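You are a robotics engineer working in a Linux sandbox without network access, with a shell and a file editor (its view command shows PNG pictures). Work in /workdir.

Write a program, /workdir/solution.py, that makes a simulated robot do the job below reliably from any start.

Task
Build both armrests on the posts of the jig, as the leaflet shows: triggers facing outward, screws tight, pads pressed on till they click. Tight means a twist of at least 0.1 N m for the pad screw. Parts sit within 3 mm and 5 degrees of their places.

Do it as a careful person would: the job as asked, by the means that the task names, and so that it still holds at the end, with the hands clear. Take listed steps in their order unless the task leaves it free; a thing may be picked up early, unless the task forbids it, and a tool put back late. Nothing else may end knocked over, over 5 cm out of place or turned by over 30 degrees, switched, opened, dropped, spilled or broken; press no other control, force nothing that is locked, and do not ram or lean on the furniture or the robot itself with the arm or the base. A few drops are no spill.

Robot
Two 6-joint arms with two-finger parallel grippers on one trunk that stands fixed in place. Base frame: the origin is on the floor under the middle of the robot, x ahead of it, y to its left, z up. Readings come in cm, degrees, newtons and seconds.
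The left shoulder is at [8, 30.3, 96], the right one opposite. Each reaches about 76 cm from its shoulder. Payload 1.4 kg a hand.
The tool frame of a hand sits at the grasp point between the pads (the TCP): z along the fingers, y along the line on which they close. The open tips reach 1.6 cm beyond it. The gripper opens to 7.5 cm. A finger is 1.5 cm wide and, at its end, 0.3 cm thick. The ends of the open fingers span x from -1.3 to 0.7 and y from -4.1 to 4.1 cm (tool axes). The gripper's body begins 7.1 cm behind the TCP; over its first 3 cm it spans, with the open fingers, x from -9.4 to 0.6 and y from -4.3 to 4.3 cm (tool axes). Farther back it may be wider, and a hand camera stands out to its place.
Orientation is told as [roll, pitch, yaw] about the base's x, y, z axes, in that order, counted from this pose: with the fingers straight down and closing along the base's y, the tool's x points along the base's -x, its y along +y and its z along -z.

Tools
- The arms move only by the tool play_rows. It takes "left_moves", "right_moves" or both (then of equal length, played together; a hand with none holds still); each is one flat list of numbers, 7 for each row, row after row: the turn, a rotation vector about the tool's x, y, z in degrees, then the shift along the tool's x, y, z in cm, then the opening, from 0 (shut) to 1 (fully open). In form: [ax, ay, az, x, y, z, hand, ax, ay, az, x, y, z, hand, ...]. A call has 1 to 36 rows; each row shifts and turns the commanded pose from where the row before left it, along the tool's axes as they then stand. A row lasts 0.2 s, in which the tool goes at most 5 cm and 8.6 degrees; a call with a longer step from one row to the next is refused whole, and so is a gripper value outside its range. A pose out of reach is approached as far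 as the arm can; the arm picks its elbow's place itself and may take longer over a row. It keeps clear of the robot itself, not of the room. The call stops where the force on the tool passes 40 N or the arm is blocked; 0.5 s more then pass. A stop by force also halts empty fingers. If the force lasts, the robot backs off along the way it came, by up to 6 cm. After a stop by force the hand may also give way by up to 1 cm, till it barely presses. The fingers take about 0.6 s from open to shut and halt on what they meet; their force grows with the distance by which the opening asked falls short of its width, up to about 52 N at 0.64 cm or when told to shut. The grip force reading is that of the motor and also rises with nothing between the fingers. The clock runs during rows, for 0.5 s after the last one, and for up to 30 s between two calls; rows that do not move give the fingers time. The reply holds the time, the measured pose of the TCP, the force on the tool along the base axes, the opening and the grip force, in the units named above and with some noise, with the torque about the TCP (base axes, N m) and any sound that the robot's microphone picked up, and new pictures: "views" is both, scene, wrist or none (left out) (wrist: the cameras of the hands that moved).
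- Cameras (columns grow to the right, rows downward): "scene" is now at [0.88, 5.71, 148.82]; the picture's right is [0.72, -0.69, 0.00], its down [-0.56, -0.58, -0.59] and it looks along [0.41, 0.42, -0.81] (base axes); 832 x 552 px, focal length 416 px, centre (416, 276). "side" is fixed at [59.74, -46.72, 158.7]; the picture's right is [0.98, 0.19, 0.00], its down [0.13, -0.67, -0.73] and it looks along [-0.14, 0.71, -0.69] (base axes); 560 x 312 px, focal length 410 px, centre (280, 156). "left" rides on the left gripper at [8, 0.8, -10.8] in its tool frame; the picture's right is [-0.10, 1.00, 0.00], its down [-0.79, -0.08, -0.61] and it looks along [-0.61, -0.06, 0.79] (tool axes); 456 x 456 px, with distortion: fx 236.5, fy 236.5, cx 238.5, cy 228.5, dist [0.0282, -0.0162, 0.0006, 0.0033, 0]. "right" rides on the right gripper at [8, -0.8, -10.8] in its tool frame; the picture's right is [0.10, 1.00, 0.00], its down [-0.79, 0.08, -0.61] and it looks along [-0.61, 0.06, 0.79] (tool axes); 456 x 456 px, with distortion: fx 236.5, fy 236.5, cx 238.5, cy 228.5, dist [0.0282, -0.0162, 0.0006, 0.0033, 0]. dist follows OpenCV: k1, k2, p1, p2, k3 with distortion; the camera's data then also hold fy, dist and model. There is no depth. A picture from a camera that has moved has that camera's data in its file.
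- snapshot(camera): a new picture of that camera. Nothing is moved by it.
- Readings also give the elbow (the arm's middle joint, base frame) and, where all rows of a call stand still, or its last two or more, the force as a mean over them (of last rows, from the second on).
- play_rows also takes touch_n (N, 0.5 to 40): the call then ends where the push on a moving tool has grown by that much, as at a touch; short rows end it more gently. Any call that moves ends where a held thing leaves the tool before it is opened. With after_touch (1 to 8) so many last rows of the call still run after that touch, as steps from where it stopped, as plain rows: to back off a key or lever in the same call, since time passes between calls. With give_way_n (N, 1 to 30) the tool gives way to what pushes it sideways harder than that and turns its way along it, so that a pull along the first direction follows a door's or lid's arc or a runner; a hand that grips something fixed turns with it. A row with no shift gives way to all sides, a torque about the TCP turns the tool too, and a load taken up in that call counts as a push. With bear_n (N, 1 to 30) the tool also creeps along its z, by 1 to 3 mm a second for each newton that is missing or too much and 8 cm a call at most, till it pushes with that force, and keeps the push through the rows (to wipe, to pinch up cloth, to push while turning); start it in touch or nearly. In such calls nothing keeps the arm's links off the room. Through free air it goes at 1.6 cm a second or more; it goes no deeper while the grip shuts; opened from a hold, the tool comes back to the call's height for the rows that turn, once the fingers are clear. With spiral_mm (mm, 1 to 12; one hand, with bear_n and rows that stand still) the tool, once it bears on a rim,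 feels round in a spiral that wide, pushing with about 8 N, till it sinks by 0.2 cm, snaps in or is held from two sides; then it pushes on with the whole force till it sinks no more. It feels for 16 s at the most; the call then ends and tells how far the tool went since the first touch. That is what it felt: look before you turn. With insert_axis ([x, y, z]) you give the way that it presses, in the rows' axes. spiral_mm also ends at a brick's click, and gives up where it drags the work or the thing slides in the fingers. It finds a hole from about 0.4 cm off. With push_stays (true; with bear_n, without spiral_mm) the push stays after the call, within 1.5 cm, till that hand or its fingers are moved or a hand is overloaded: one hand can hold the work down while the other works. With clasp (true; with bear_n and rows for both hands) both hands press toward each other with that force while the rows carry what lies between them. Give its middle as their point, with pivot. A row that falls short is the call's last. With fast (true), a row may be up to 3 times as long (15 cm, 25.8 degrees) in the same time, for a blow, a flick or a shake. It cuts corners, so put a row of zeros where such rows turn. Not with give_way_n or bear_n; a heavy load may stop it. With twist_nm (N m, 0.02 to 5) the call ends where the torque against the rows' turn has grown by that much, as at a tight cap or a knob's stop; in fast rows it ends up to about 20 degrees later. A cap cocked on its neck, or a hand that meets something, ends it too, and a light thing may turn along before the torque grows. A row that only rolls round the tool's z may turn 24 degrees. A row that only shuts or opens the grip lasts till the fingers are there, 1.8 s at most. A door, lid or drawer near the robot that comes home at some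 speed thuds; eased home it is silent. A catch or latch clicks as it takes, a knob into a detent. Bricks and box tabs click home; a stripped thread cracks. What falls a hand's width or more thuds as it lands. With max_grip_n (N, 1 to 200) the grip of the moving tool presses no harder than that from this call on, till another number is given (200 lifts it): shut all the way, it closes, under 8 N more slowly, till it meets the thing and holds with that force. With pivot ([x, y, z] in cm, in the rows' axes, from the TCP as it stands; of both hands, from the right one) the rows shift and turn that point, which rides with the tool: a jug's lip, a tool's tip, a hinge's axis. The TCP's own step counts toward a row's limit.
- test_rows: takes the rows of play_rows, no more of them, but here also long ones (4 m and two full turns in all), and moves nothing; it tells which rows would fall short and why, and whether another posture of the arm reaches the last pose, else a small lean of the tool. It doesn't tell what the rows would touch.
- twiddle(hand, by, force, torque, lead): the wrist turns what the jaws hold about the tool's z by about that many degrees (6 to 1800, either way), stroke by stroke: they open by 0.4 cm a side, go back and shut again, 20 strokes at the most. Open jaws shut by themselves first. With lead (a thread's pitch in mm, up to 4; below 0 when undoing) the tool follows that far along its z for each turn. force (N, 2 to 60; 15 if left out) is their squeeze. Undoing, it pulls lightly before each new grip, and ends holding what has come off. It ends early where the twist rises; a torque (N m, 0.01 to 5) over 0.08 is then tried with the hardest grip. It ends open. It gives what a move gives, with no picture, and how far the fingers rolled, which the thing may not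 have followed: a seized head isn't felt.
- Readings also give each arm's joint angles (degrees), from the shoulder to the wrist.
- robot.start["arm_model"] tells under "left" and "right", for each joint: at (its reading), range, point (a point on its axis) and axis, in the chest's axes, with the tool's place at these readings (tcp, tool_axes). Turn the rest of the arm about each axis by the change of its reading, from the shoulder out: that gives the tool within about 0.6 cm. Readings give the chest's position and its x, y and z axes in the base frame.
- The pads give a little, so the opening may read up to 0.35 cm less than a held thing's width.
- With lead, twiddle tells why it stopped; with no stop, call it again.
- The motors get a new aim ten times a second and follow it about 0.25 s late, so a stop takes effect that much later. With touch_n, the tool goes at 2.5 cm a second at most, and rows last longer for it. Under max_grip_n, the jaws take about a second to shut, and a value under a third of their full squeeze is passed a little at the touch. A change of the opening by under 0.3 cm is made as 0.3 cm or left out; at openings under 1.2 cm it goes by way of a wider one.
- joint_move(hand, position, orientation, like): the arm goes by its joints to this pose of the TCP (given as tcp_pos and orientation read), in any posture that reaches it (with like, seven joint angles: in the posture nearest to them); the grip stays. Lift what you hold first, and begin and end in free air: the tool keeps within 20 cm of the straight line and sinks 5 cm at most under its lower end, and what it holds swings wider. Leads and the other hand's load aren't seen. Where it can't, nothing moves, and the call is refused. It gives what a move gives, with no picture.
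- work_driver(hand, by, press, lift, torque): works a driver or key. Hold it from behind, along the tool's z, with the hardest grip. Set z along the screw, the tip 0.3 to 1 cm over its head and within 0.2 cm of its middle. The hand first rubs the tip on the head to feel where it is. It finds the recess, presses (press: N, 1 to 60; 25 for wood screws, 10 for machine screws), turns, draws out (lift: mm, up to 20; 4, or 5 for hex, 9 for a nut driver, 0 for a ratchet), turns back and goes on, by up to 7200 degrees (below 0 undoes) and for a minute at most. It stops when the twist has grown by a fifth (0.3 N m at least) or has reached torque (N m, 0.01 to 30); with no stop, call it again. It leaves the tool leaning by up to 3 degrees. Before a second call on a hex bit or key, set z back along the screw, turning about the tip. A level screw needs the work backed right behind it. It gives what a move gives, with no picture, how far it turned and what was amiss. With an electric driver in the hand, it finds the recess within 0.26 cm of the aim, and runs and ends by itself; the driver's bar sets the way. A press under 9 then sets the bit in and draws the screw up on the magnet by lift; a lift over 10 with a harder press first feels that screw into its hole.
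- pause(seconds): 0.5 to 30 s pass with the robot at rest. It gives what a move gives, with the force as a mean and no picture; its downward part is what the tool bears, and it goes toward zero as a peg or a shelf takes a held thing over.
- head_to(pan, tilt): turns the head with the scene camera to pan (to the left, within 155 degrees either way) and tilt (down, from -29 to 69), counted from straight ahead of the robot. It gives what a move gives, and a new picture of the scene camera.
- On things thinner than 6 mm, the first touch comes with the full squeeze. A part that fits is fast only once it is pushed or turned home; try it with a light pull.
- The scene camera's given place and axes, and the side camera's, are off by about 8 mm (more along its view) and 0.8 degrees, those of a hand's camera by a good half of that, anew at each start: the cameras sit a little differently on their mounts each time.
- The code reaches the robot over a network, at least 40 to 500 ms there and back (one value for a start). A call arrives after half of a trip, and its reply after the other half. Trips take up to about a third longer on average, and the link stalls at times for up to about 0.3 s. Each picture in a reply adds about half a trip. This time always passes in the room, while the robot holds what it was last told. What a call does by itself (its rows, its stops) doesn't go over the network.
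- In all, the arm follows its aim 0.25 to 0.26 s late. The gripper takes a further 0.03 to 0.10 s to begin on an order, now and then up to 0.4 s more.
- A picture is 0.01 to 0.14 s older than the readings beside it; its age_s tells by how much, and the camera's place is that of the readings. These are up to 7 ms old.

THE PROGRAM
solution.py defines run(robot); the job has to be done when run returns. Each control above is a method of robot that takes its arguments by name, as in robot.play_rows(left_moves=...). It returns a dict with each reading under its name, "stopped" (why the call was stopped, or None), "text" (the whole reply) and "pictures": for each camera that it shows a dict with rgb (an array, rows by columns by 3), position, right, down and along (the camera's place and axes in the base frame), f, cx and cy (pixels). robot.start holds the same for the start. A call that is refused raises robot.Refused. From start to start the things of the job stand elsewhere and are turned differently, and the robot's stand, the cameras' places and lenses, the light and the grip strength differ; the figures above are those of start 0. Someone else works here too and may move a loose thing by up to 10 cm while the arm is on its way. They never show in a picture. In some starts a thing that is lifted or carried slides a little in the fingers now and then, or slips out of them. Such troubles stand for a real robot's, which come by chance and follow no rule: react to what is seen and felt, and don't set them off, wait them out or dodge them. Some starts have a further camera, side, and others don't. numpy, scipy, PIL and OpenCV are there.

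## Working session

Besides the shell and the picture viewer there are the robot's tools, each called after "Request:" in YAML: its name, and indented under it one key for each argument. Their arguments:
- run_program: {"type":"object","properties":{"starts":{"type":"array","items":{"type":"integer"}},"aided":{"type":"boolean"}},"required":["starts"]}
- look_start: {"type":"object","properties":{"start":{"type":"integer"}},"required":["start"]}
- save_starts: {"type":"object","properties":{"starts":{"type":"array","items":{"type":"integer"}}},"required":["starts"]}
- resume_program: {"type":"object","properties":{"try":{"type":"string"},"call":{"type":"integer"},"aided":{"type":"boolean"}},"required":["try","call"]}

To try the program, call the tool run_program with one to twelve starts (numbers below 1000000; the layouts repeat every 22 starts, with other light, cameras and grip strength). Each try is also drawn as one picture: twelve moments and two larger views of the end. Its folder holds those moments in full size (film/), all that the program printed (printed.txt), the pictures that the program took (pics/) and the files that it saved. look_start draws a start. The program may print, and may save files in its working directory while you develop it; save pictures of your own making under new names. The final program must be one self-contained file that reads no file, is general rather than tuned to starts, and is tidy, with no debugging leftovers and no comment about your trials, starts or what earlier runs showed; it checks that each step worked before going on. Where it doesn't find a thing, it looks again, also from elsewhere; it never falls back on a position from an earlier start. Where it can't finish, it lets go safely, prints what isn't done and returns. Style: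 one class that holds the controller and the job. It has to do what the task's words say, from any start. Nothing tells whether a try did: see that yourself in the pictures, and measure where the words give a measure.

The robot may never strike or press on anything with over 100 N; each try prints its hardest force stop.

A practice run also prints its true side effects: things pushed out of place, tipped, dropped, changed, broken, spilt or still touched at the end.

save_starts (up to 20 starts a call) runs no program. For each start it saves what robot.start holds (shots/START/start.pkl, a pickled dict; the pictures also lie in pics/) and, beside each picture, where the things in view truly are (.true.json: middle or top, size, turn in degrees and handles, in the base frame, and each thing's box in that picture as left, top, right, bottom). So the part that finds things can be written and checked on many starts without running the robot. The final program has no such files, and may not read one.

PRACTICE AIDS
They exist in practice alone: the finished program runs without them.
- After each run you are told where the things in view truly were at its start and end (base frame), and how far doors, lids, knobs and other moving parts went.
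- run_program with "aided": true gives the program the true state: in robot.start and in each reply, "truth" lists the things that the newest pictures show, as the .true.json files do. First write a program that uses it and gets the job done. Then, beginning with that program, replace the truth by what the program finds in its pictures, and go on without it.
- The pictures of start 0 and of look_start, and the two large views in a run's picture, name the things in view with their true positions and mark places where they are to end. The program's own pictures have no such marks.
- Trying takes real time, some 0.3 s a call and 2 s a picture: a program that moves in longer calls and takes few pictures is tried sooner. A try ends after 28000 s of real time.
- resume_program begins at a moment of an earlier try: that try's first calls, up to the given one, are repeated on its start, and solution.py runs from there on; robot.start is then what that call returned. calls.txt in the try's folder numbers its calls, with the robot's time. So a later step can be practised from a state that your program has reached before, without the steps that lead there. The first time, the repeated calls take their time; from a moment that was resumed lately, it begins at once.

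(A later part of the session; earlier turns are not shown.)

```bash
cd /workdir; cat src/b1_shapes.py src/b2_models.py src/b3_vision.py
```

```text
# ---------------------------------------------------------------- what the arms must keep clear of

# Boxes (x0, x1, y0, y1, z0, z1) in the frame of each kind of thing.
BOXES = {
    'jig': [(-6, 6, -12.5, 12.5, 0, 1.2), (-4, 4, -1.2, 1.2, 0, 2.5), (-2.2, 2.2, -7.9, 7.9, 0, 1.7),
            (-1.8, 1.8, 6.1, 7.9, 0, 9.2), (-1.8, 1.8, -7.9, -6.1, 0, 9.2), (-14, -11, -8, 8, 0, 1.3)],
    'column': [(-1.6, 1.6, -2.5, 2.5, 0, 6), (-1.9, 1.9, -4.8, 4.8, 6, 8.4)],
    'trigger': [(-2.45, 2.45, -1.2, 1.2, 0, 1.55)],
    'spring': [(-0.55, 0.55, -0.55, 0.55, 0, 1.9)],
    'plate': [(-2, 2, -7, 7, 0, 1.1)],
    'screw': [(-0.5, 0.5, -0.5, 0.5, 0, 0.4), (-0.27, 0.27, -0.27, 0.27, -1.4, 0)],
    'pad': [(-2.8, 2.8, -10, 10, 0, 2.8)],
    'driver': [(-2.1, 2.1, -2.1, 2.1, 9.5, 20.8), (-2.4, 1.4, -1.4, 1.4, 7.4, 9.5), (-0.3, 0.3, -0.3, 0.3, 0, 7.4)],
    'holder': [(-3, 3, -13.5, 5, 0, 7.5), (-1.7, 1.7, -10.2, -6.8, 7.5, 19.8)],
    'block': [(-1, 1, -1, 1, -1, 1)],
}


def box_beads(boxes, spacing=1.2):
    points = []
    for box in np.reshape(boxes, (-1, 3, 2)):
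        axes = [np.linspace(a, b, int(2 + (b - a) / spacing)) for a, b in box]
        grid = np.array(list(itertools.product(*axes)))
        points.append(grid[((grid == box[:, 0]) | (grid == box[:, 1])).sum(1) >= 2])
    points = np.vstack(points)
    return np.c_[points, np.zeros(len(points))]


class Trouble(Exception):
    """A step did not work."""


SCREW_LYING = shift(z=0.53) @ rot(Y, 78)


def grasp_set(kind):
    """Tool poses in the frame of a thing, with the width that the fingers meet and a cost for each."""
    tilts = np.arange(-32, 51, 4.0)
    if kind == 'column':
        found = [(pinch(0, y, 6.3, heading, tilt), 3.8, 0.2 * (y * heading > 0))
                 for y in (-2, 2) for heading in (90, -90) for tilt in tilts]
    elif kind == 'trigger':
        found = [(pinch(0, 0, 0.95, heading, tilt), 4.9, 0) for heading in (90, -90) for tilt in tilts]
    elif kind == 'spring':
        found = [(pinch(0, 0, 1.1, heading, tilt), 1.2, 0) for heading in range(0, 360, 15) for tilt in tilts[::2]]
    elif kind == 'plate':
        found = [(pinch(0, y, 0.2, heading, tilt), 4.0, 0.3 * abs(y))
                 for y in (-2, 0, 2) for heading in (90, -90) for tilt in tilts]
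    elif kind == 'pad':
        found = [(pinch(0, y, 0.8, heading, tilt), 5.6, 0.3 * abs(y))
                 for y in (-3, 0, 3) for heading in (90, -90) for tilt in tilts]
    elif kind == 'screw':
        head = apply(SCREW_LYING, [0, 0, 0.15])[0]
        found = [(inv(SCREW_LYING) @ pinch(head, 0, 0.06, heading, tilt), 1.1, 0)
                 for heading in (0, 180) for tilt in np.arange(-34, 43, 2.0)]
    else:
        found = [(pinch(0, 0, low, 0, tilt), 4.2, 0.2 * (low - 10) + 0.03 * abs(tilt - 52))
                 for low in (10.5, 12.5) for tilt in np.arange(44, 77, 4.0)]
    poses, widths, costs = map(np.array, zip(*found))
    return Record(poses=poses, widths=widths, costs=costs)


# ---------------------------------------------------------------- how things look: lists of convex pieces

def prism(x0, x1, y0, y1, z0, z1, corner=0.0, bevel=0.0):
    """Corners of a box with rounded upright edges and rounded rims."""
    arc = np.radians(np.linspace(0, 90, 6 if corner > 0.5 else 4 if corner else 1))
    rims = [(bevel * (1 - np.sin(a)), bevel * (1 - np.cos(a))) for a in np.radians([0, 30, 60, 90] if bevel else [0])]
    return np.array([[(x1 if sx > 0 else x0) - sx * (corner - (corner - inset) * np.cos(a)),
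                      (y1 if sy > 0 else y0) - sy * (corner - (corner - inset) * np.sin(a)), z]
                     for rise, inset in rims for z in (z0 + rise, z1 - rise)
                     for sx in (1, -1) for sy in (1, -1) for a in arc])


def disc(x, y, z, radius):
    a = np.linspace(0, 2 * np.pi, 24, endpoint=False)
    return np.c_[x + radius * np.cos(a), y + radius * np.sin(a), np.full(24, z)]


def rod(x, y, z0, z1, radius, top_radius=None):
    return np.vstack([disc(x, y, z0, radius), disc(x, y, z1, top_radius or radius)])


def piece(*corners, outline=True):
    """A convex solid, or a flat mark on one. Solids hide what lies behind them."""
    points = np.vstack(corners)
    solid = np.linalg.svd(points - points.mean(0), compute_uv=False)[2] > 1e-6
    planes = np.unique(ConvexHull(points).equations.round(4), axis=0) if solid else None
    centre = (points.min(0) + points.max(0)) / 2
    return Record(points=points, planes=planes, outline=outline, centre=centre, radius=norm(points - centre).max())


def slab(x0, x1, y0, y1, z0, z1, corner=0.0):
    """A box whose top face shows against its sides."""
    return [piece(prism(x0, x1, y0, y1, z0, z1, corner)), piece(prism(x0, x1, y0, y1, z1, z1, corner))]


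def post_pieces(side):
    pieces = [piece(prism(-1.8, 1.8, 6.1, 7.9, 1.7, 8.8) * [1, side, 1], prism(-1.62, 1.62, 6.28, 7.72, 9.25, 9.25) * [1, side, 1]),
              piece(prism(-1.62, 1.62, 6.28, 7.72, 9.25, 9.25) * [1, side, 1])]
    return pieces + [piece(disc(0, z, 7.91 * side, 0.22)[:, [0, 2, 1]]) for z in np.linspace(3.72, 8.14, 5)]


MODELS = {
    'jig': (slab(-6, 6, -12.5, 12.5, 0, 1.2) + slab(-4, 4, -1.2, 1.2, 1.7, 2.42) + slab(-14, -11, -8, 8, 0, 1.3)
            + [piece(prism(-2.22, 2.22, -7.9, 7.9, 1.2, 1.67)), piece(prism(-5.7, -4.4, -2.3, 2.3, 1.2, 1.2))]
            + [piece(disc(x, y, 1.2, 0.39)) for x in (-4.8, 4.8) for y in (-11.3, 11.3)]
            + [piece(disc(x, 0, 2.42, 0.39)) for x in (-3.1, 3.1)]
            + [piece(disc(-12.5, y, 1.3, 0.28)) for y in (-5.4, -1.8, 1.8, 5.4)] + post_pieces(1) + post_pieces(-1)),
    'column': [piece(prism(-1.55, 1.55, -2.45, 2.45, 0, 6, 0.2)), piece(prism(-1.9, 1.9, -4.8, 4.8, 6, 8.4, 0.2)),
               piece(prism(-1.15, 1.15, -1.25, 1.25, 8.4, 8.4)), piece(disc(0, 3.6, 8.4, 0.28)), piece(disc(0, -3.6, 8.4, 0.28))],
    'trigger': [piece(prism(-2.45, -0.23, -1.2, 1.2, 0, 1.55)), piece(prism(-0.23, 1, -0.7, 0.7, 0, 1.5)),
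                piece(prism(1, 2.45, -1.1, 1.1, 0, 1.5, 0.2, 0.2)), piece(disc(-1.33, 0, 1.55, 0.67))],
    'spring': [piece(rod(0, 0, 0, 1.9, 0.6))],
    'plate': [piece(prism(-2, 2, -7, 7, 0, 0.15)), piece(prism(-2, -1.85, -7, 7, 0, 1.1)), piece(prism(1.85, 2, -7, 7, 0, 1.1)),
              piece(disc(0, 0, 0.15, 0.6)), piece(disc(0, 3.6, 0.15, 0.35)), piece(disc(0, -3.6, 0.15, 0.35))],
    'screw': [piece(rod(0, 0, 0, 0.38, 0.55)), piece(rod(0, 0, -1.42, 0, 0.28))],
    'pad': [piece(prism(-2.8, 2.8, -10, 10, 0, 2.8, 1.5, 0.8))],
    'driver': [piece(prism(-2.1, 2.1, -2.1, 2.1, 9.7, 20.8, 0.4, 0.4)), piece(rod(0, 0, 7.4, 9.7, 1.3)), piece(rod(0, 0, 0, 7.4, 0.3))],
    'holder': slab(-3, 3, -13.5, 5, 0, 7.5) + [piece(rod(0, -8.5, 7.5, 19.6, 1.5), outline=False)],
    'block': [],
    'finger': [piece(prism(-0.45, 0.62, 0, 0.3, 1.55, 1.55), prism(-2.05, 0.62, 0, 0.6, -0.35, -0.35)),
               piece(prism(-2.05, 0.62, 0, 0.6, -0.35, -0.35), prism(-4.4, 0.62, 0, 1.45, -2.9, -2.9))],
    'finger base': [piece(prism(-4.4, 0.7, 0, 1.5, -2.9, -2.9), prism(-7.4, 0.7, 0, 2.3, -4.6, -4.6), outline=False),
                    piece(prism(-9.6, 0.8, 0, 2.5, -6.4, -4.6), outline=False)],
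    'palm': [piece(prism(-9.7, 0.9, -4.6, 4.6, -8.8, -5.2), outline=False), piece(rod(-4.4, 0, -20, -8.8, 3.2), outline=False)],
    'camera': [piece(prism(7, 10.4, -2.2, 2.2, -13.7, -10.3), outline=False), piece(prism(-2, 8, -1, 1, -12.7, -11.5), outline=False)],
    'upper arm': [piece(prism(-4.5, 4.5, -5.5, 5.5, -4, 31), outline=False)],
    'forearm': [piece(prism(-10, 0, -5, 5, -3, 8), prism(-9.5, -2.5, -4.5, 4.5, 8, 28), outline=False)],
    'wrist': [piece(prism(-4, 7, -4.5, 4.5, -3, 11), outline=False)],
}


# ---------------------------------------------------------------- fitting models to pictures

def body(kind, pose, parent=None, sigma=None):
    """Something with a pose, given in its parent's frame; sigma says how far a fit may shift and turn it."""
    return Record(kind=kind, pose=pose, parent=parent, sigma=sigma, step=np.zeros(6))


def world(item):
    pose = item.pose @ from_step(item.step) if item.step.any() else item.pose
    return pose if item.parent is None else world(item.parent) @ pose


def lineage(item):
    return [] if item is None else [item] + lineage(item.parent)


def picture_pose(picture):
    u, _, vt = np.linalg.svd(np.array([picture['right'], picture['down'], picture['along']], float).T)
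    pose = shift(*picture['position'])
    pose[:3, :3] = u @ vt
    return pose


def make_view(picture, camera, robot_parts):
    rgb = cv2.GaussianBlur(picture['rgb'].astype(np.float32), (0, 0), 0.6)
    grey = rgb.mean(2, keepdims=True)
    return Record(rgb=rgb, image=2.5 * (rgb - grey) + 0.58 * grey, camera=camera, robot_parts=robot_parts,
                  focal=np.array([picture['f'], picture.get('fy', picture['f'])]),
                  centre=np.array([picture['cx'], picture['cy']]), dist=np.array(picture.get('dist', np.zeros(5))))


def distort(view, xy):
    k, x, y = view.dist, xy[..., 0], xy[..., 1]
    r = np.minimum(x * x + y * y, 2.5)
    gain = 1 + r * (k[0] + r * (k[1] + r * k[4]))
    return np.stack([x * gain + 2 * k[2] * x * y + k[3] * (r + 2 * x * x), y * gain + k[2] * (r + 2 * y * y) + 2 * k[3] * x * y], -1)


def pixels(view, points):
    """Pixels of points that are given in the camera's frame."""
    return distort(view, points[..., :2] / np.maximum(points[..., 2:], 1e-3)) * view.focal + view.centre


def project(view, points):
    return pixels(view, apply(inv(world(view.camera)), points))


def on_plane(view, uv, height):
    """Where the rays through pixels meet a level plane."""
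    xy = seen = (np.asarray(uv, float) - view.centre) / view.focal
    for _ in range(4):
        xy = xy + seen - distort(view, xy)
    eye = world(view.camera)
    rays = xy @ eye[:3, :2].T + eye[:3, 2]
    return eye[:3, 3] + rays * (height - eye[2, 3]) / np.minimum(rays[..., 2:], -1e-3)


def hidden(points, eye, blockers):
    """Which points a solid piece hides from the eye; blockers are pairs of a body and a margin."""
    blocked = np.zeros(len(points), bool)
    for item, margin in blockers:
        frame = inv(world(item))
        start = apply(frame, points)
        ray = apply(frame, eye) - start
        length = norm(ray)
        ray /= length[:, None]
        for part in MODELS[item.kind]:
            if part.planes is not None:
                along = np.clip(((part.centre - start) * ray).sum(1), 0, length)
                near = np.nonzero(~blocked & (norm(start + ray * along[:, None] - part.centre) < part.radius + 0.3))[0]
                if len(near):
                    rate = ray[near] @ part.planes[:, :3].T + 1e-9
                    meet = (margin - part.planes[:, 3] - start[near] @ part.planes[:, :3].T) / rate
                    enter = np.where(rate < 0, meet, 0).max(1)
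                    leave = np.where(rate > 0, meet, np.inf).min(1)
                    blocked[near] = (leave > np.maximum(enter, 0.1)) & (enter < length[near])
    return blocked


def outline_points(view, item, others):
    """Points along the visible outlines of a body's pieces, with the outward normals in the picture."""
    eye, pose = world(view.camera), world(item)
    local = inv(eye) @ pose
    points, normals, sources = [np.zeros((0, 3))], [np.zeros((0, 2))], [np.zeros((0, 4))]
    for index, part in enumerate(MODELS[item.kind]):
        corners = apply(local, part.points)
        if not part.outline or corners[:, 2].min() < 1.5:
            continue
        flat_corners = corners[:, :2] / corners[:, 2:] * view.focal
        ring = cv2.convexHull(flat_corners.astype(np.float32), returnPoints=False)[:, 0]
        ring = np.r_[ring, ring[0]]
        sides = np.diff(flat_corners[ring], axis=0)
        ends = np.r_[0, np.cumsum(norm(sides))]
        if ends[-1] < 12:
            continue
        count = int(np.clip(ends[-1] / 3, 8, 6 * np.sqrt(ends[-1])))
        at = (np.arange(count) + 0.5) * ends[-1] / count
        before, k, after = (np.searchsorted(ends, (at + d) % ends[-1], 'right') - 1 for d in (-1.2, 0, 1.2))
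        smooth = (unit(sides[before]) * unit(sides[after])).sum(1) > 0.55
        share = ((at - ends[k]) / (ends[k + 1] - ends[k]))[:, None]
        points.append((part.points[ring[k]] * (1 - share) + part.points[ring[k + 1]] * share)[smooth])
        normals.append((unit(sides[k])[:, ::-1] * [1, -1])[smooth])
        sources.append(np.c_[np.full(count, index), ring[k], ring[k + 1], share][smooth])
    points, normals, sources = map(np.vstack, (points, normals, sources))
    uv = pixels(view, apply(local, points))
    keep = (uv > 2).all(1) & (uv < np.array(view.rgb.shape[1::-1]) - 3).all(1)
    blockers = [(other, -0.04) for other in others] + [(part, -0.04 if part is item else 0.1) for part in view.robot_parts]
    keep[keep] = ~hidden(apply(pose, points[keep]), eye[:3, 3], blockers)
    return points[keep], normals[keep], uv[keep], sources[keep]


def edge_profiles(view, uv, normals, reach):
    """Edge strength along each normal, in steps of half a pixel from -reach to reach."""
    offsets = np.arange(-2 * reach - 1, 2 * reach + 2) / 2
    lines = uv[:, None] + normals[:, None] * offsets[:, None]
    across = normals[:, None, ::-1] * [1, -1]
    colours = sum(cv2.remap(view.image, (lines + side * across).astype(np.float32), None, cv2.INTER_LINEAR,
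                            borderMode=cv2.BORDER_REPLICATE) for side in (-0.8, 0, 0.8)) / 3
    return norm(colours[:, 2:] - colours[:, :-2]) / (colours.mean((1, 2))[:, None] + 30)


def find_edges(view, uv, normals, reach, slide):
    """Offsets along the normals to the nearest clear edges, and their weights. Slide lets the outline move as a whole first."""
    strength = edge_profiles(view, uv, normals, reach + slide)
    offsets = np.arange(strength.shape[1]) / 2 - reach - slide
    clear = np.minimum(strength, 0.08 + 0.15 * strength)
    rows, expected = np.arange(len(uv)), np.zeros(len(uv))
    if slide:
        moves = np.array([m for m in itertools.product(np.arange(-slide, slide + 0.5), repeat=2) if np.hypot(*m) <= slide])
        scores = clear[rows, np.rint(2 * (moves @ normals.T + reach + slide)).astype(int)].mean(1)
        expected = normals @ moves[(scores * (1 - 0.1 * norm(moves) / slide)).argmax()]
    peak = (strength[:, 1:-1] >= strength[:, :-2]) & (strength[:, 1:-1] >= strength[:, 2:])
    distance = (offsets[1:-1] - expected[:, None]) / reach
    score = peak * clear[:, 1:-1] * np.exp(-1.4 * distance ** 2) * (abs(distance) <= 1)
    k = score.argmax(1) + 1
    a, b, c = strength[rows, k - 1], strength[rows, k], strength[rows, k + 1]
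    found = offsets[k] + 0.5 * np.clip((a - c) / (2 * (a - 2 * b + c) - 1e-9), -0.5, 0.5)
    return found, np.where(score.max(1) > 0, np.clip((b - 0.02) / 0.08, 0, 1), 0)


def fit(sightings, others, reaches=(4, 3, 2, 2), slide=0):
    """Move the free bodies till the outlines of each (view, body) pair lie on edges. Leaves each one's covariance.

    Returns for each pair how many outline points are in view and the share of them that lies on an edge."""
    free = []
    for view, item in sightings:
        free += [b for b in lineage(view.camera) + lineage(item) if b.sigma is not None and not any(b is f for f in free)]
    prior = np.concatenate([np.broadcast_to(b.sigma, 6) for b in free] + [np.zeros(0)]) ** -2.0
    for stage, reach in enumerate(reaches):
        measured = []
        for view, item in sightings:
            points, normals, uv, _ = outline_points(view, item, others)
            found, weights = find_edges(view, uv, normals, reach, slide * (stage == 0)) if len(uv) else (np.zeros(0),) * 2
            measured.append((points, normals, (uv * normals).sum(1) + found, weights))
        for repeat in range(3):
            normal_matrix = np.diag(prior)
            pull = prior * np.concatenate([b.step for b in free] + [np.zeros(0)])
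            results = []
            for (view, item), (points, normals, targets, weights) in zip(sightings, measured):
                eye, spots = world(view.camera), apply(world(item), points)
                seen = apply(inv(eye), spots)
                miss = (pixels(view, seen) * normals).sum(1) - targets
                slope = np.c_[normals, -(normals * seen[:, :2]).sum(1) / seen[:, 2]] * view.focal[0] / seen[:, 2:] @ eye[:3, :3].T
                jacobian = np.zeros((len(miss), len(prior)))
                for k, b in enumerate(free):
                    sign = any(b is p for p in lineage(item)) - any(b is p for p in lineage(view.camera))
                    if sign:
                        frame = world(b)
                        jacobian[:, 6 * k:6 * k + 3] = sign * slope @ frame[:3, :3]
                        jacobian[:, 6 * k + 3:6 * k + 6] = sign * np.radians(np.cross(spots - frame[:3, 3], slope)) @ frame[:3, :3]
                scale = 0.25 * reach + (slide if stage == repeat == 0 else 0)
                w = weights / (1 + (miss / scale) ** 2) / 0.6 ** 2
                # Blur and glare widen or narrow a whole outline a little; that says nothing of its distance.
                swell = w @ jacobian / (w.sum() + 0.25 ** -2)
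                normal_matrix += jacobian.T @ (jacobian * w[:, None]) - np.outer(w @ jacobian, swell)
                pull += jacobian.T @ (w * miss) - swell * (w @ miss)
                results.append((len(miss), ((abs(miss) < 1) * (weights > 0.15)).sum() / max(len(miss), 1)))
            covariance = np.linalg.inv(normal_matrix)
            for k, (b, change) in enumerate(zip(free, (covariance @ pull).reshape(-1, 6))):
                b.step = b.step - change
                b.covariance = covariance[6 * k:6 * k + 6, 6 * k:6 * k + 6]
    return np.array(results)


def accept(item):
    """Take a fitted step over into a body's pose."""
    item.pose, item.step = item.pose @ from_step(item.step), np.zeros(6)
```

```bash
cd /workdir; cat src/c_motion.py src/d_look.py
```

```text
class ArmrestBuilder:
    def __init__(self, robot):
        self.robot = robot
        self.random = np.random.default_rng(0)
        self.reply = robot.start
        self.things = []
        self.arms = {name: Record(name=name, side=side, offset=np.zeros(6), backlash=np.array([0.2, 0, 0, 0, 0, 0]),
                                  slack=np.zeros(6), play=FRICTION_PLAY.copy(), read=None, held=None, grip=None,
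                                  opening=robot.start[name + '_opening'], doubt=None)
                     for name, side in SIDES.items()}
        self.take_readings(robot.start)
        for arm in self.arms.values():
            arm.aim = arm.read.copy()
            arm.mount = inv(arm.read_pose) @ picture_pose(robot.start['pictures'][arm.name])

    # ------------------------------------------------------------ readings

    def call(self, control, **arguments):
        reply = getattr(self.robot, control)(**arguments)
        if 'left_tcp_pos' in reply:
            self.take_readings(reply)
        return reply

    def take_readings(self, reply):
        self.reply = reply
        for arm in self.arms.values():
            roll, pitch, yaw = reply[arm.name + '_orientation']
            arm.read_pose = shift(*reply[arm.name + '_tcp_pos']) @ rot(Z, yaw) @ rot(Y, pitch) @ rot(X, roll) @ FINGERS_DOWN
            coarse = np.delete(reply[arm.name + '_joint angles'], 2)
            fine = inverse(arm.side, arm.read_pose)
            read = fine if (abs(fine - coarse) < 1).all() else coarse
            if arm.read is not None:
                arm.slack = np.clip(arm.slack - (read - arm.read), -arm.backlash, arm.backlash)
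            arm.read = read
            arm.width = reply[arm.name + '_opening']
            if arm.held:
                arm.held.pose = self.tool(arm) @ arm.grip

    def joints(self, arm):
        return arm.read + arm.offset + arm.slack

    def tool(self, arm):
        return forward(arm.side, self.joints(arm))

    def other(self, arm):
        return self.arms['right' if arm.name == 'left' else 'left']

    # ------------------------------------------------------------ collisions

    def obstacles(self, ignore=()):
        frames, halves = [], []
        for thing in self.things:
            if not any(thing is t for t in ignore):
                for box in np.reshape(getattr(thing, 'boxes', None) or BOXES[thing.kind], (-1, 3, 2)):
                    frames.append(inv(thing.pose @ shift(*box.mean(1))))
                    halves.append((box[:, 1] - box[:, 0]) / 2)
        return frames, halves

    def body(self, arm, q, opening):
        """Spheres on the hand, and spheres on the links of the arm."""
        poses = link_poses(arm.side, q)
        links = np.concatenate([place_beads(pose, spheres) for pose, spheres in zip(poses, ARM)], -2)
        return place_beads(poses[3], hand_beads(opening)), links

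    def clearance(self, arm, q, opening=None, ignore=(), table=True, load=True, partner=True):
        """Gap between the arm at joint angles q (..., 6) and everything else."""
        hand, links = self.body(arm, q, arm.width if opening is None else opening)
        if arm.held and load:
            hand = np.concatenate([hand, place_beads(forward(arm.side, q) @ arm.grip, box_beads(BOXES[arm.held.kind]))], -2)
        spheres = np.concatenate([hand, links], -2)
        gap = box_gap(spheres, *self.obstacles([arm.held, *ignore]))
        bulky = spheres if table else spheres[..., 2 * len(FINGER):2 * len(FINGER) + len(PALM), :]
        gap = np.minimum(gap, (bulky[..., 2] - bulky[..., 3]).min(-1) - TABLE)
        gap = np.minimum(gap, box_gap(hand, [shift(4, 0, -60)], [np.array([18, 38, 41])]))
        if partner:
            theirs = self.outline(self.other(arm), self.joints(self.other(arm)))
            ours = self.outline(arm, q)[..., None, :]
            gap = np.minimum(gap, (norm(ours[..., :3] - theirs[:, :3]) - ours[..., 3] - theirs[:, 3]).min((-1, -2)))
        return gap

    def outline(self, arm, q):
        """A few large spheres round a whole arm, to keep the two arms apart."""
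        poses = link_poses(arm.side, q)
        hand = np.array([[0, 0, 0, 3], [-1.5, 0, -3.5, 4.5], [-2, 0, -7, 6], [-7, 0, -7, 6], [-4.4, 0, -13, 4.5],
                         [3, 0, -12, 2.5], [8.7, 0, -12, 3]])
        return np.concatenate([place_beads(pose, spheres) for pose, spheres in zip(poses, ARM + [hand])], -2)

    # ------------------------------------------------------------ moving

    def play(self, arm, aims, hold=0, **options):
        """Send commanded joint angles to the arm as rows; returns the last reply."""
        rows, last = [], arm.aim
        for aim in aims:
            for count in itertools.count(1):
                poses = forward(arm.side, np.linspace(last, aim, count + 1))
                steps = np.array([to_step(step) for step in inv(poses[:-1]) @ poses[1:]])
                if norm(steps[:, :3]).max() < 4.8 and norm(steps[:, 3:]).max() < 8.4:
                    break
            rows += [[*step[3:], *step[:3]] for step in steps]
            last = aim
        rows += [[0] * 6] * hold
        for first in range(0, len(rows), 36):
            moves = [float(v) for row in rows[first:first + 36] for v in (*row, arm.opening / FULL_OPENING)]
            extra = {k: v for k, v in options.items() if k != 'views' or first + 36 >= len(rows)}
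            reply = self.call('play_rows', **{arm.name + '_moves': moves}, **extra)
            if reply['stopped'] or 'out of reach' in reply['text']:
                arm.aim = arm.read.copy()
                reply['stopped'] = reply['stopped'] or 'out of reach'
                return reply
        arm.aim = np.array(last)
        return reply

    def drive(self, arm, path, learn=0.5, **options):
        """Move through true joint angles, leading each joint by its friction and backlash."""
        aims, last, way = [], self.joints(arm), np.zeros(6)
        for q in path:
            moving = abs(q - last) > 0.03
            way, last = np.where(moving, np.sign(q - last), way), np.where(moving, q, last)
            aims.append(last - arm.offset + np.where(way == 0, -arm.slack, way * (arm.play + arm.backlash)))
        reply = self.play(arm, aims, **options)
        if not reply['stopped']:
            arm.aim += learn * abs(way) * (self.joints(arm) - last)
        return reply

    def line_joints(self, arm, goal, start=None, step=1.0):
        start = self.tool(arm) if start is None else start
        turn = to_step(inv(start) @ goal)
        count = int(1 + max(norm(turn[:3]) / step, norm(turn[3:]) / (3 * step)))
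        return inverse(arm.side, np.array([start @ from_step(turn * k / count) for k in range(1, count + 1)]))

    def line(self, arm, goal, step=1.0, **options):
        path = self.line_joints(arm, goal, step=step)
        if joint_room(path).min() < -3:
            raise Trouble('a straight move is out of reach')
        return self.drive(arm, path, **options)

    def route(self, arm, goal):
        """Joint angles of a free way to goal, from two trees that grow toward each other."""
        start = self.joints(arm)
        opening = max(arm.opening, arm.width)
        ends = self.clearance(arm, np.array([start, goal]), opening)

        def free(a, b):
            q = np.linspace(a, b, int(2 + abs(b - a) @ [0.8, 0.8, 0.6, 0.3, 0.25, 0.15] / 1.5))
            tips = forward(arm.side, np.vstack([q, start, goal]))[:, :3, 3]
            need = np.minimum(ends[0] - 0.1 + 0.25 * norm(tips[:-2] - tips[-2]), ends[1] - 0.1 + 0.25 * norm(tips[:-2] - tips[-1]))
            return (self.clearance(arm, q, opening) >= np.minimum(need, 2.5)).all()

        def raised(q):
            for rise in ([0, -6, -2, 4, 0, 0], [0, -12, 2, 6, 0, 0], [0, -22, 10, 10, 0, 0]):
                yield np.clip(q + rise, LIMITS[:, 0], LIMITS[:, 1])

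        if free(start, goal):
            return [goal]
        for a, b in zip(raised(start), raised(goal)):
            if free(start, a) and free(a, b) and free(b, goal):
                return [a, b, goal]
        trees = [[[start]], [[goal]]]
        for attempt in range(600):
            near, far = trees[attempt % 2], trees[1 - attempt % 2]
            wish = start + (goal - start) * self.random.random() + self.random.normal([0, -10, 0, 0, 0, 0], [15, 20, 20, 25, 20, 30])
            branch = min(near, key=lambda way: norm(way[-1] - wish))
            node = branch[-1] + (wish - branch[-1]) * min(1, self.random.uniform(8, 45) / norm(wish - branch[-1]))
            if joint_room(node) > 0 and free(branch[-1], node):
                near.append(branch + [node])
                facing = min(far, key=lambda way: norm(way[-1] - node))
                if free(node, facing[-1]):
                    way = (near[-1] + facing[::-1])[::-1 if attempt % 2 else 1]
                    k = 0
                    while k < len(way) - 2:
                        if free(way[k], way[k + 2]):
                            del way[k + 1]
                        else:
                            k += 1
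                    return way[1:]
        raise Trouble('no free way for the %s arm' % arm.name)

    def travel(self, arm, goal, **options):
        """Go through free air to joint angles or to a tool pose."""
        goal = inverse(arm.side, goal) if goal.ndim == 2 else goal
        if joint_room(goal) < -3:
            raise Trouble('a pose is out of reach')
        way = self.route(arm, goal)
        before = way[-2] if len(way) > 1 else self.joints(arm)
        ease = goal + (before - goal) * min(1, 2 / (norm(before - goal) + 1e-6))
        reply = self.drive(arm, way[:-1] + [ease, goal], learn=1, **{'hold': 1, **options})
        if reply['stopped']:
            raise Trouble('the %s arm was stopped: %s' % (arm.name, reply['stopped']))
        return reply

    def settle(self, arm, goal, point=(0, 0, 1), tolerance=(0.04, 0.04, 0.08, 0.6, 0.6, 0.6), tries=6, learn=0.5):
        """Bring a point of the tool to where the goal pose has it, with the wrist joints where they suffice."""
        tolerance = np.array(tolerance)

        def error(q):
            pose = forward(arm.side, q)
            turn = Rotation.from_matrix(goal[:3, :3] @ pose[:3, :3].T).as_rotvec(degrees=True)
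            return np.r_[apply(goal, point) - apply(pose, point), turn] / tolerance

        for _ in range(tries):
            q = self.joints(arm)
            miss = error(q)
            if abs(miss).max() < 1:
                return True
            slope = np.array([(miss - error(q + 0.01 * e)) / 0.01 for e in np.eye(6)]).T
            best = None
            for used in itertools.product((False, True), repeat=6):
                change, part = np.zeros(6), slope[:, used]
                change[list(used)] = np.linalg.lstsq(part, miss, rcond=None)[0]
                cost = ((miss - slope @ change) ** 2).sum() + ((0.1 * part) ** 2).sum()
                if any(used) and (best is None or cost < best[0]):
                    best = cost, change
            self.drive(arm, [q + best[1]], learn=learn)
        return abs(error(self.joints(arm))).max() < 1

    def jaws(self, arm, opening, force=200, **options):
        """Open or shut the fingers with the joints at rest."""
        arm.opening = float(np.clip(opening, 0, FULL_OPENING))
        return self.play(arm, [arm.aim], hold=2, max_grip_n=force, **options)

    # ------------------------------------------------------------ looking

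    def robot_bodies(self):
        """Both arms as they stand now; returns the hands by name, and all parts that can hide something."""
        hands, parts = {}, []
        for arm in self.arms.values():
            poses = link_poses(arm.side, self.joints(arm))
            hand = hands[arm.name] = body('palm', poses[3], sigma=arm.doubt)
            parts += [hand] + [body(kind, pose) for kind, pose in zip(('upper arm', 'forearm', 'wrist'), poses)]
            parts += [body(kind, np.diag([1, side, 1, 1]) @ shift(y=arm.width / 2), hand)
                      for kind in ('finger', 'finger base') for side in (1, -1)]
            parts += [body('camera', np.eye(4), hand)]
        return hands, parts

    def views(self, *arms):
        """What the cameras of these hands see now."""
        hands, parts = self.robot_bodies()
        found = []
        for arm in arms:
            picture = self.reply['pictures'].get(arm.name) or self.call('snapshot', camera=arm.name)['pictures'][arm.name]
            hand = hands[arm.name]
            view = make_view(picture, body('block', arm.mount, hand), [p for p in parts if p.kind != 'camera' or p.parent is not hand])
            view.hand, view.hands, view.arm, view.read, view.slack = hand, hands, arm, arm.read, arm.slack
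            found.append(view)
        return found

    def head_view(self, pan, tilt):
        picture = self.call('head_to', pan=float(pan), tilt=float(tilt))['pictures']['scene']
        return make_view(picture, body('block', picture_pose(picture)), self.robot_bodies()[1])

    def viewpoints(self, arm, target, near, far, gap=2.0, count=2500):
        """Joint angles from which the hand's camera has the target in free view, and where the camera then is."""
        random = self.random.uniform
        outward = np.degrees(np.arctan2(target[1] - 30 * arm.side, target[0] - 6))
        tools = (rot(Z, outward + random(-50, 50, count)) @ rot(Y, random(-85, 30, count)) @ rot(X, random(-45, 45, count))
                 @ FINGERS_DOWN @ rot(Z, random(-110, 110, count)))
        rays = unit(np.c_[random(-0.2, 0.2, count), random(-0.5, -0.32, count), np.ones(count)]) * random(near, far, (count, 1))
        cameras = tools @ arm.mount
        tools[:, :3, 3] = target - cameras[:, :3, 3] - (cameras[:, :3, :3] @ rays[..., None])[..., 0]
        q = inverse(arm.side, tools)
        q = q[joint_room(q) > 2][:450]
        q = q[np.concatenate([self.clearance(arm, part, max(arm.width, arm.opening)) > gap for part in np.array_split(q, 3)])] if len(q) > 2 else q[:0]
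        eyes = (forward(arm.side, q) @ arm.mount)[:, :3, 3]
        return q, eyes

    def park(self, arm):
        self.travel(arm, np.array([-115, 12, 72, 62, 90, 0.0]))

    # ------------------------------------------------------------ calibration

    def find_jig(self, view):
        """The jig in a picture, starting from its red clamp; None if it isn't there."""
        r, g, b = np.moveaxis(view.rgb, 2, 0)
        count, labels, stats, _ = cv2.connectedComponentsWithStats(((r > 1.7 * g) & (r > 60) & (g < 1.35 * b + 5)).astype(np.uint8))
        best, least = None, 0.6
        for k in np.nonzero(stats[:, 4] > 40)[0][1:]:
            points = on_plane(view, np.argwhere(labels == k)[:, ::-1], TABLE + 2.3)[:, :2]
            centre = points.mean(0)
            _, spread, axes = np.linalg.svd(points - centre, full_matrices=False)
            length, width = spread * np.sqrt(12 / len(points))
            if 5 < length < 12 and 1.5 < width < 4.5 and norm(centre) < 95:
                ahead = axes[0] * np.sign(axes[0] @ centre)
                jig = body('jig', flat(*centre, np.degrees(np.arctan2(ahead[1], ahead[0]))), sigma=[2, 2, 2, 3, 3, 6])
                seen, share = fit([(view, jig)], [jig], (10, 8, 6, 4, 3, 2, 2), 6)[0]
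                if seen > 150 and share > least:
                    best, least = jig, share
        return best
```

```bash
cd /workdir; cat src/e_plan.py devb.py dv.py lp.py off.py x2.py
```

```text
    # ------------------------------------------------------------ choosing grasps

    def grasp_costs(self, arm, thing, poses, grasps, rise):
        """The cost of each grasp (columns) with the thing at each pose (rows); infinite where it is impossible."""
        tools = poses[:, None] @ grasps.poses
        low, high = inverse(arm.side, tools), inverse(arm.side, shift(z=rise) @ tools)
        room = np.minimum(joint_room(low), joint_room(high))
        costs = np.full(room.shape, np.inf)
        for width in set(grasps.widths):
            rows, columns = np.nonzero((room > 0) & (grasps.widths == width))
            for part in np.array_split(np.arange(len(rows)), 1 + len(rows) // 150) if len(rows) else ():
                at = rows[part], columns[part]
                gap = self.clearance(arm, low[at], width + 1.0, [thing], table=False, load=False, partner=False)
                tips = apply(tools[at], FINGER[:, :3])[..., 2].min(-1) - TABLE
                tilt = np.degrees(np.arccos(-tools[at][:, 2, 2]))
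                cost = (0.08 * np.maximum(12 - room[at], 0) + 1.5 * np.maximum(0.9 - gap, 0)
                        + 0.02 * np.maximum(tilt - 25, 0) + 0.003 * abs(low[at][:, 5]))
                costs[at] = np.where((gap > 0.12) & (tips > 0.03), cost, np.inf)
        return costs

    def staging_poses(self, thing):
        """Poses on free parts of the table where a thing can be put down to be gripped anew."""
        rest = SCREW_LYING if thing.kind == 'screw' else np.eye(4)
        yaws = [0] if thing.kind == 'spring' else np.arange(0, 360, 15 if thing.kind == 'screw' else 30)
        spheres, boxes = box_beads(BOXES[thing.kind]), self.obstacles([thing])
        spots = []
        for x, y in itertools.product(np.arange(-32, -4, 4), np.arange(-28, 29, 4)):
            spot = apply(self.jig.pose, [x, y, 0])
            poses = flat(spot[0], spot[1], np.array(yaws)) @ rest
            gaps = box_gap(place_beads(poses, spheres), *boxes)
            if spot[0] > 26 and gaps.max() > 2.5:
                spots.append((min(gaps.mean(), 5), spot, poses[gaps > 2.5]))
        chosen = []
        for gap, spot, poses in sorted(spots, key=lambda entry: -entry[0]):
            if all(norm(spot - taken) > 7 for taken, _ in chosen):
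                chosen.append((spot, poses))
        return np.concatenate([poses for _, poses in chosen])

    def choose_move(self, thing, seats, rise, hands=tuple(SIDES)):
        """The first carry of the cheapest way to a seat: arm, grasp, width, where to, and if that is the seat."""
        grasps, arms = grasp_set(thing.kind), list(self.arms.values())

        def table(poses, lift):
            return np.hstack([self.grasp_costs(arm, thing, poses, grasps, lift) + grasps.costs / 2 for arm in arms])

        picks, puts = table(thing.pose[None], 4)[0], table(np.array(seats), rise)
        puts[:, np.repeat([arm.name not in hands for arm in arms], len(grasps.poses))] = np.inf
        options, targets = picks + 2 * puts, list(seats)
        if options.min() > 4:
            stages = self.staging_poses(thing)
            staged = table(stages, 4)
            onward = (staged + 2 * puts.min(0)).min(1)
            onward = np.minimum(onward, 3 + (staged + (staged + onward[:, None]).min(0)).min(1))
            options = np.vstack([options, picks + staged + onward[:, None] + 3])
            targets += list(stages)
        target, column = np.unravel_index(options.argmin(), options.shape)
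        if not np.isfinite(options.min()):
            raise Trouble('no grasp brings the %s to its place' % thing.kind)
        arm, k = divmod(column, len(grasps.poses))
        return Record(arm=arms[arm], grasp=grasps.poses[k], width=grasps.widths[k], target=targets[target],
                      final=target < len(seats), cost=options.min())

import pickle,sys,glob,os,traceback
SRC=''.join(open(f).read() for f in sorted(glob.glob('/workdir/src/*.py')))
exec(compile(SRC,'SRC','exec'))
np.set_printoptions(precision=2,suppress=True,linewidth=200)
KIND={'arm column':'column','height trigger':'trigger','trigger spring':'spring','pad plate':'plate','pad screw':'screw','arm pad':'pad','electric cross screwdriver':'driver'}
class Dev(ArmrestBuilder):
    def __init__(s,robot):
        s.log=[('start',{},dict(robot.start),{})];s.n=0;s.marks=[]
        super().__init__(robot)
    def call(s,control,**k):
        d=super().call(control,**k);s.n+=1
        s.log.append((control,k,dict(d),{h:dict(q=s.joints(a),aim=a.aim.copy(),read=a.read.copy(),slack=a.slack.copy(),width=a.width,mount=a.mount,held=a.held and a.held.kind,grip=a.grip) for h,a in s.arms.items()}))
        extra=[l for l in d['text'].split('\n') if 'sound' in l.lower() or 'click' in l.lower()]
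        if d.get('stopped') or extra: print('   call',s.n,'stopped',d.get('stopped'),extra)
        return d
    def play(s,arm,aims,**k):
        d=super().play(arm,aims,**k);s.log[-1][3][arm.name]['aim']=arm.aim.copy();return d
    def mark(s,*tag): s.marks.append((len(s.log)-1,*tag))
    def save(s): pickle.dump(s.log,open('log.pkl','wb'));pickle.dump(s.marks,open('marks.pkl','wb'))
    def save0(s): pickle.dump(s.log,open('log.pkl','wb'))
    def truth(s,kind,near,cam='scene'):
        d=s.call('snapshot',camera=cam)
        T=[t for t in d['truth'] if KIND.get(t['name'])==kind]
        T=[t for t in T if norm(np.array(t['centre'][:2])-near[:2])<6]
        return min(T,key=lambda t:norm(np.array(t['centre'][:2])-near[:2])) if T else None
    def tell(s,tag,kind,near,cam):
        t=s.truth(kind,np.array(near),cam);print(s.n,tag,t and (t['centre'],t['yaw'],t['tilt']));return t
from devb import *
from vis0 import tile
def overlay(view,items,others=None,box=None,sc=2,gam=.75):
    rgb=np.clip(view.rgb,0,255)
    if box is None: box=(0,0,rgb.shape[1],rgb.shape[0])
    x0,y0,x1,y1=box
    im=cv2.warpAffine(rgb,np.array([[sc,0,-x0*sc],[0,sc,-y0*sc]],float),(int((x1-x0)*sc),int((y1-y0)*sc)),flags=cv2.INTER_CUBIC)
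    im=(255*(np.clip(im[...,::-1],0,255)/255.)**gam).astype(np.uint8).copy()
    for it in items:
        p,n,uv,_=outline_points(view,it,items if others is None else others)
        for u,nn in zip((uv-[x0,y0])*sc,n): cv2.circle(im,tuple(int(x) for x in np.round(u*16)),10,(255,255,0),-1,cv2.LINE_AA,4)
    return im
def around(view,p,half): 
    u=project(view,np.array(p,float));return (u[0]-half,u[1]-half,u[0]+half,u[1]+half)
import sys,pickle,cv2,numpy as np
from vis0 import tile
# lp.py run cols scale x0 x1 y0 y1 idx...   pictures from the log
L=pickle.load(open(f'runs/{sys.argv[1]}/log.pkl','rb'));sc=float(sys.argv[3]);x0,x1,y0,y1=map(int,sys.argv[4:8]);ims=[];lab=[]
for a in sys.argv[8:]:
    i=int(a.rstrip('lrs'))
    for n,p in L[i][2].get('pictures',{}).items():
        if a[-1] in 'lrs' and n[0]!=a[-1]: continue
        ims.append((255*(cv2.resize(p['rgb'][y0:y1,x0:x1,::-1],None,fx=sc,fy=sc,interpolation=cv2.INTER_CUBIC)/255.)**.7).astype(np.uint8));lab.append(f'{i}{n[0]}')
tile(ims,int(sys.argv[2]),labels=lab)
import pickle
class Fake:
    def __init__(s,n): s.start=pickle.load(open(f'/workdir/shots/{n}/start.pkl','rb'))
from devb import *
def spread(D,eyes,q,arm,target,taken):
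    d=unit(eyes-target);sc=-0.0015*norm(q-D.joints(arm))
    if taken: sc=sc+np.min([np.minimum(norm(d-t),.6)+.003*np.minimum(norm(q-qq),100) for t,qq in taken],0)
    else: sc=sc+d[:,2]
    k=sc.argmax();taken.append((d[k],q[k]));return q[k]
def run(robot):
    D=Dev(robot)
    try:
        low=body('block',np.eye(4));low.boxes=[(10,100,-100,100,0,TABLE+10)];D.things=[low]
        for a in D.arms.values(): D.park(a)
        pan,tilt=robot.start['head pan, tilt'];TR={}
        for p,t in((pan-30,tilt),(pan+30,tilt),(pan,tilt)):
            v=D.head_view(p,t);D.mark('head')
            for t in D.reply['truth']:TR[t['name'],tuple(t['centre'])]=t
        j=D.find_jig(v);T=world(j);e=world(v.camera)[:3,3];p=e+(T[:3,3]-e)*(TABLE-e[2])/(T[2,3]-e[2])
        D.jig=body('jig',flat(*p[:2],yaw_of(T)));J=D.jig.pose
        back=body('block',J);back.boxes=[(16,40,-8,45,0,28),(9,19,-32,-9,0,24),(-60,40,58,100,0,24),(25,40,-100,100,0,60)];D.things+=[D.jig,back]
        for a in D.arms.values():
            c=apply(J,[-3,0,2]);q,eyes=D.viewpoints(a,c,22,40,3);taken=[];print(a.name,len(q),end='; ')
            for k in range(10 if len(q) else 0):
                a.opening=[7.5,4.5,2,.5][k%4];D.travel(a,spread(D,eyes,q,a,c,taken),hold=4,views='wrist');D.mark('jig',a.name)
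            a.opening=7.5;D.park(a)
        D.things=[D.jig,back];parts=[]
        for t in TR.values():
            k=KIND.get(t['name'])
            if k and k!='driver': parts.append((t,body(k,flat(*t['centre'][:2],t['yaw']))));D.things.append(parts[-1][1])
        print(sorted(b.kind[:2] for t,b in parts).__len__(),end=' parts; ')
        dr=apply(J,[14,-16,12])
        for a in D.arms.values():
            for t,b in sorted(parts,key=lambda x:x[0]['centre'][1])+[(dict(centre=dr),Record(kind='driver'))]:
                c=np.array(t['centre'])
                if (c[1]>0)!=(a.side>0): continue
                near,far=dict(pad=(24,32),plate=(20,26),column=(20,26),driver=(24,32)).get(b.kind,(17,23))
                q,eyes=D.viewpoints(a,c,near,far,3)
                if len(q)<3: q,eyes=D.viewpoints(a,c,near,far+12,3);print('far',b.kind,c,len(q),end='; ')
                taken=[]
                for k in range(2 if len(q) else 0):
                    D.travel(a,spread(D,eyes,q,a,c,taken),hold=2,views='wrist');D.mark('part',a.name,b.kind,t)
            D.park(a)
    finally: D.save()
```

View /workdir/start0/pics/000_scene.png

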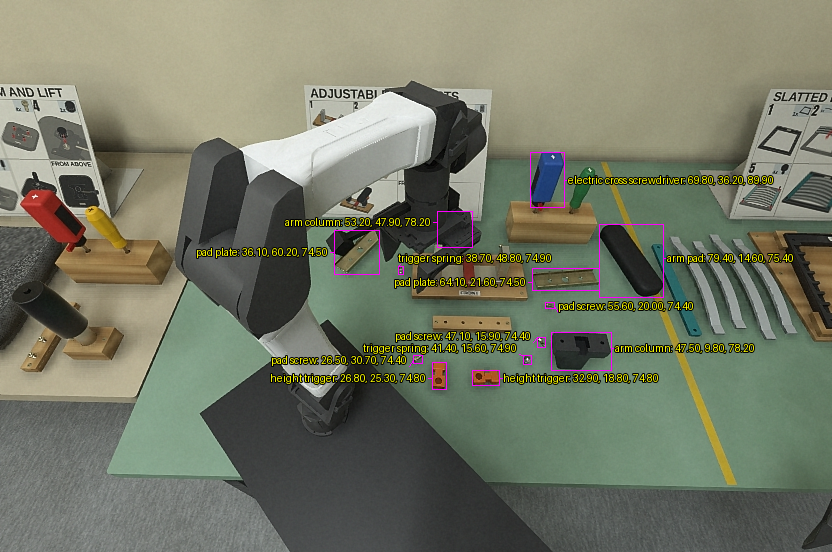

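```bash
cd /workdir; cat vis0.py | sed -n '/def tile/,/^def /p' | head -30; python3 - <<'E'
import pickle
L=pickle.load(open('runs/016_start20/log.pkl','rb'))
print(L[-1][2]['text']); print(L[-2][3]['right']['q'],L[-1][3]['right']['q'])
print(len(L[-1][1]['right_moves'])//7)
M=pickle.load(open('runs/015_start1/marks.pkl','rb'));L=pickle.load(open('runs/015_start1/log.pkl','rb'))
for t in L[M[2][0]][2]['truth']: print(t)
E
```

```text
def tile(ims,cols,out='v/a.png',labels=None):
    h=max(i.shape[0] for i in ims); w=max(i.shape[1] for i in ims)
    S=np.zeros((h*((len(ims)+cols-1)//cols),w*cols,3),np.uint8)
    for k,i in enumerate(ims):
        r,c=divmod(k,cols); S[r*h:r*h+i.shape[0],c*w:c*w+i.shape[1]]=i
        if labels: cv2.putText(S,str(labels[k]),(c*w+3,r*h+14),0,0.45,(0,255,255),1)
    cv2.imwrite(out,S)
time_s: 185.8
left_tcp_pos: [-11.48, 67.1, 107.65]
left_orientation: [1.0, -33.4, 114.5]
left_wrist_force: [-0.1, -2.5, -1.8]
left_moment: [0.02, -0.02, -0.03]
left_opening: 7.49
left_grasp_force: 0.1
left_joint angles: [-114.9, 12.4, 0.0, 72.1, 62.2, 90.8, -0.3]
left_elbow: [2.8, 37.0, 121.81]
right_tcp_pos: [24.97, -17.66, 84.23]
right_orientation: [-11.3, 18.0, 95.4]
right_wrist_force: [1.4, -1.5, 2.1]
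right_moment: [-0.04, -0.03, -0.01]
right_opening: 7.49
right_grasp_force: 0.1
right_joint angles: [55.0, 11.6, 0.0, 131.9, 42.8, 110.2, -41.0]
right_elbow: [10.2, -24.02, 121.91]
right hand out of reach, approached as far as the arm can: row 16 (row 16: the arm would meet the robot's body; short by 0.6 cm and 1.0 degrees)
right joints allow a turn about the tool's z of: [170.0, 0.0]
chest position: [-0.0, 0.01, 96.0]
chest axes: [[1.0, 0.0, 0.0], [0.0, 1.0, 0.0], [0.0, 0.0, 1.0]]
head pan, tilt: [-7.1, 58.6]
[ 30.75244496  26.17186999 122.12358051   8.45881358 133.90892457
  19.00883114] [ 54.79646378  11.62954443 131.86473123  42.85344061 110.21992011
 -41.06599618]
18
{'name': 'arm column', 'centre': [64.3, 12.9, 78.2], 'size': [3.8, 9.6, 8.4], 'yaw': -157.0, 'tilt': 0, 'foot_top_z': [74.0, 82.4]}
{'name': 'height trigger', 'centre': [50.9, 15.8, 74.8], 'size': [4.9, 2.4, 1.6], 'yaw': 174.0, 'tilt': 0, 'foot_top_z': [74.0, 75.5]}
{'name': 'trigger spring', 'centre': [35.8, -6.5, 74.9], 'size': [1.2, 1.2, 1.9], 'yaw': 57.0, 'tilt': 0, 'foot_top_z': [74.0, 75.9]}
{'name': 'pad plate', 'centre': [44.5, 26.0, 74.5], 'size': [4.0, 14.0, 1.1], 'yaw': -63.0, 'tilt': 0, 'foot_top_z': [74.0, 75.1]}
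{'name': 'arm column', 'centre': [32.7, -29.2, 78.2], 'size': [3.8, 9.6, 8.4], 'yaw': 54.0, 'tilt': 0, 'foot_top_z': [74.0, 82.4]}
{'name': 'height trigger', 'centre': [35.0, 5.6, 74.8], 'size': [4.9, 2.4, 1.6], 'yaw': 13.0, 'tilt': 0, 'foot_top_z': [74.0, 75.5]}
{'name': 'trigger spring', 'centre': [47.3, -16.8, 74.9], 'size': [1.2, 1.2, 1.9], 'yaw': -21.0, 'tilt': 0, 'foot_top_z': [74.0, 75.9]}
{'name': 'pad plate', 'centre': [53.0, -24.6, 74.5], 'size': [4.0, 14.0, 1.1], 'yaw': 108.0, 'tilt': 0, 'foot_top_z': [74.0, 75.1]}
{'name': 'pad screw', 'centre': [64.0, -23.2, 74.4], 'size': [1.1, 1.1, 1.8], 'yaw': 13.0, 'tilt': 78, 'foot_top_z': [73.6, 75.3]}
{'name': 'pad screw', 'centre': [37.7, -15.6, 74.4], 'size': [1.1, 1.1, 1.8], 'yaw': -73.0, 'tilt': 78, 'foot_top_z': [73.6, 75.3]}
{'name': 'arm pad', 'centre': [58.5, 40.8, 75.4], 'size': [5.6, 20.0, 2.8], 'yaw': 92.0, 'tilt': 0, 'foot_top_z': [74.0, 76.7]}
{'name': 'pad screw', 'centre': [43.5, 13.0, 74.4], 'size': [1.1, 1.1, 1.8], 'yaw': 89.0, 'tilt': 78, 'foot_top_z': [73.6, 75.3]}
{'name': 'pad screw', 'centre': [49.9, 11.4, 74.4], 'size': [1.1, 1.1, 1.8], 'yaw': 55.0, 'tilt': 78, 'foot_top_z': [73.6, 75.3]}
{'name': 'arm pad', 'centre': [45.2, -41.6, 75.4], 'size': [5.6, 20.0, 2.8], 'yaw': 79.0, 'tilt': 0, 'foot_top_z': [74.0, 76.7]}
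```

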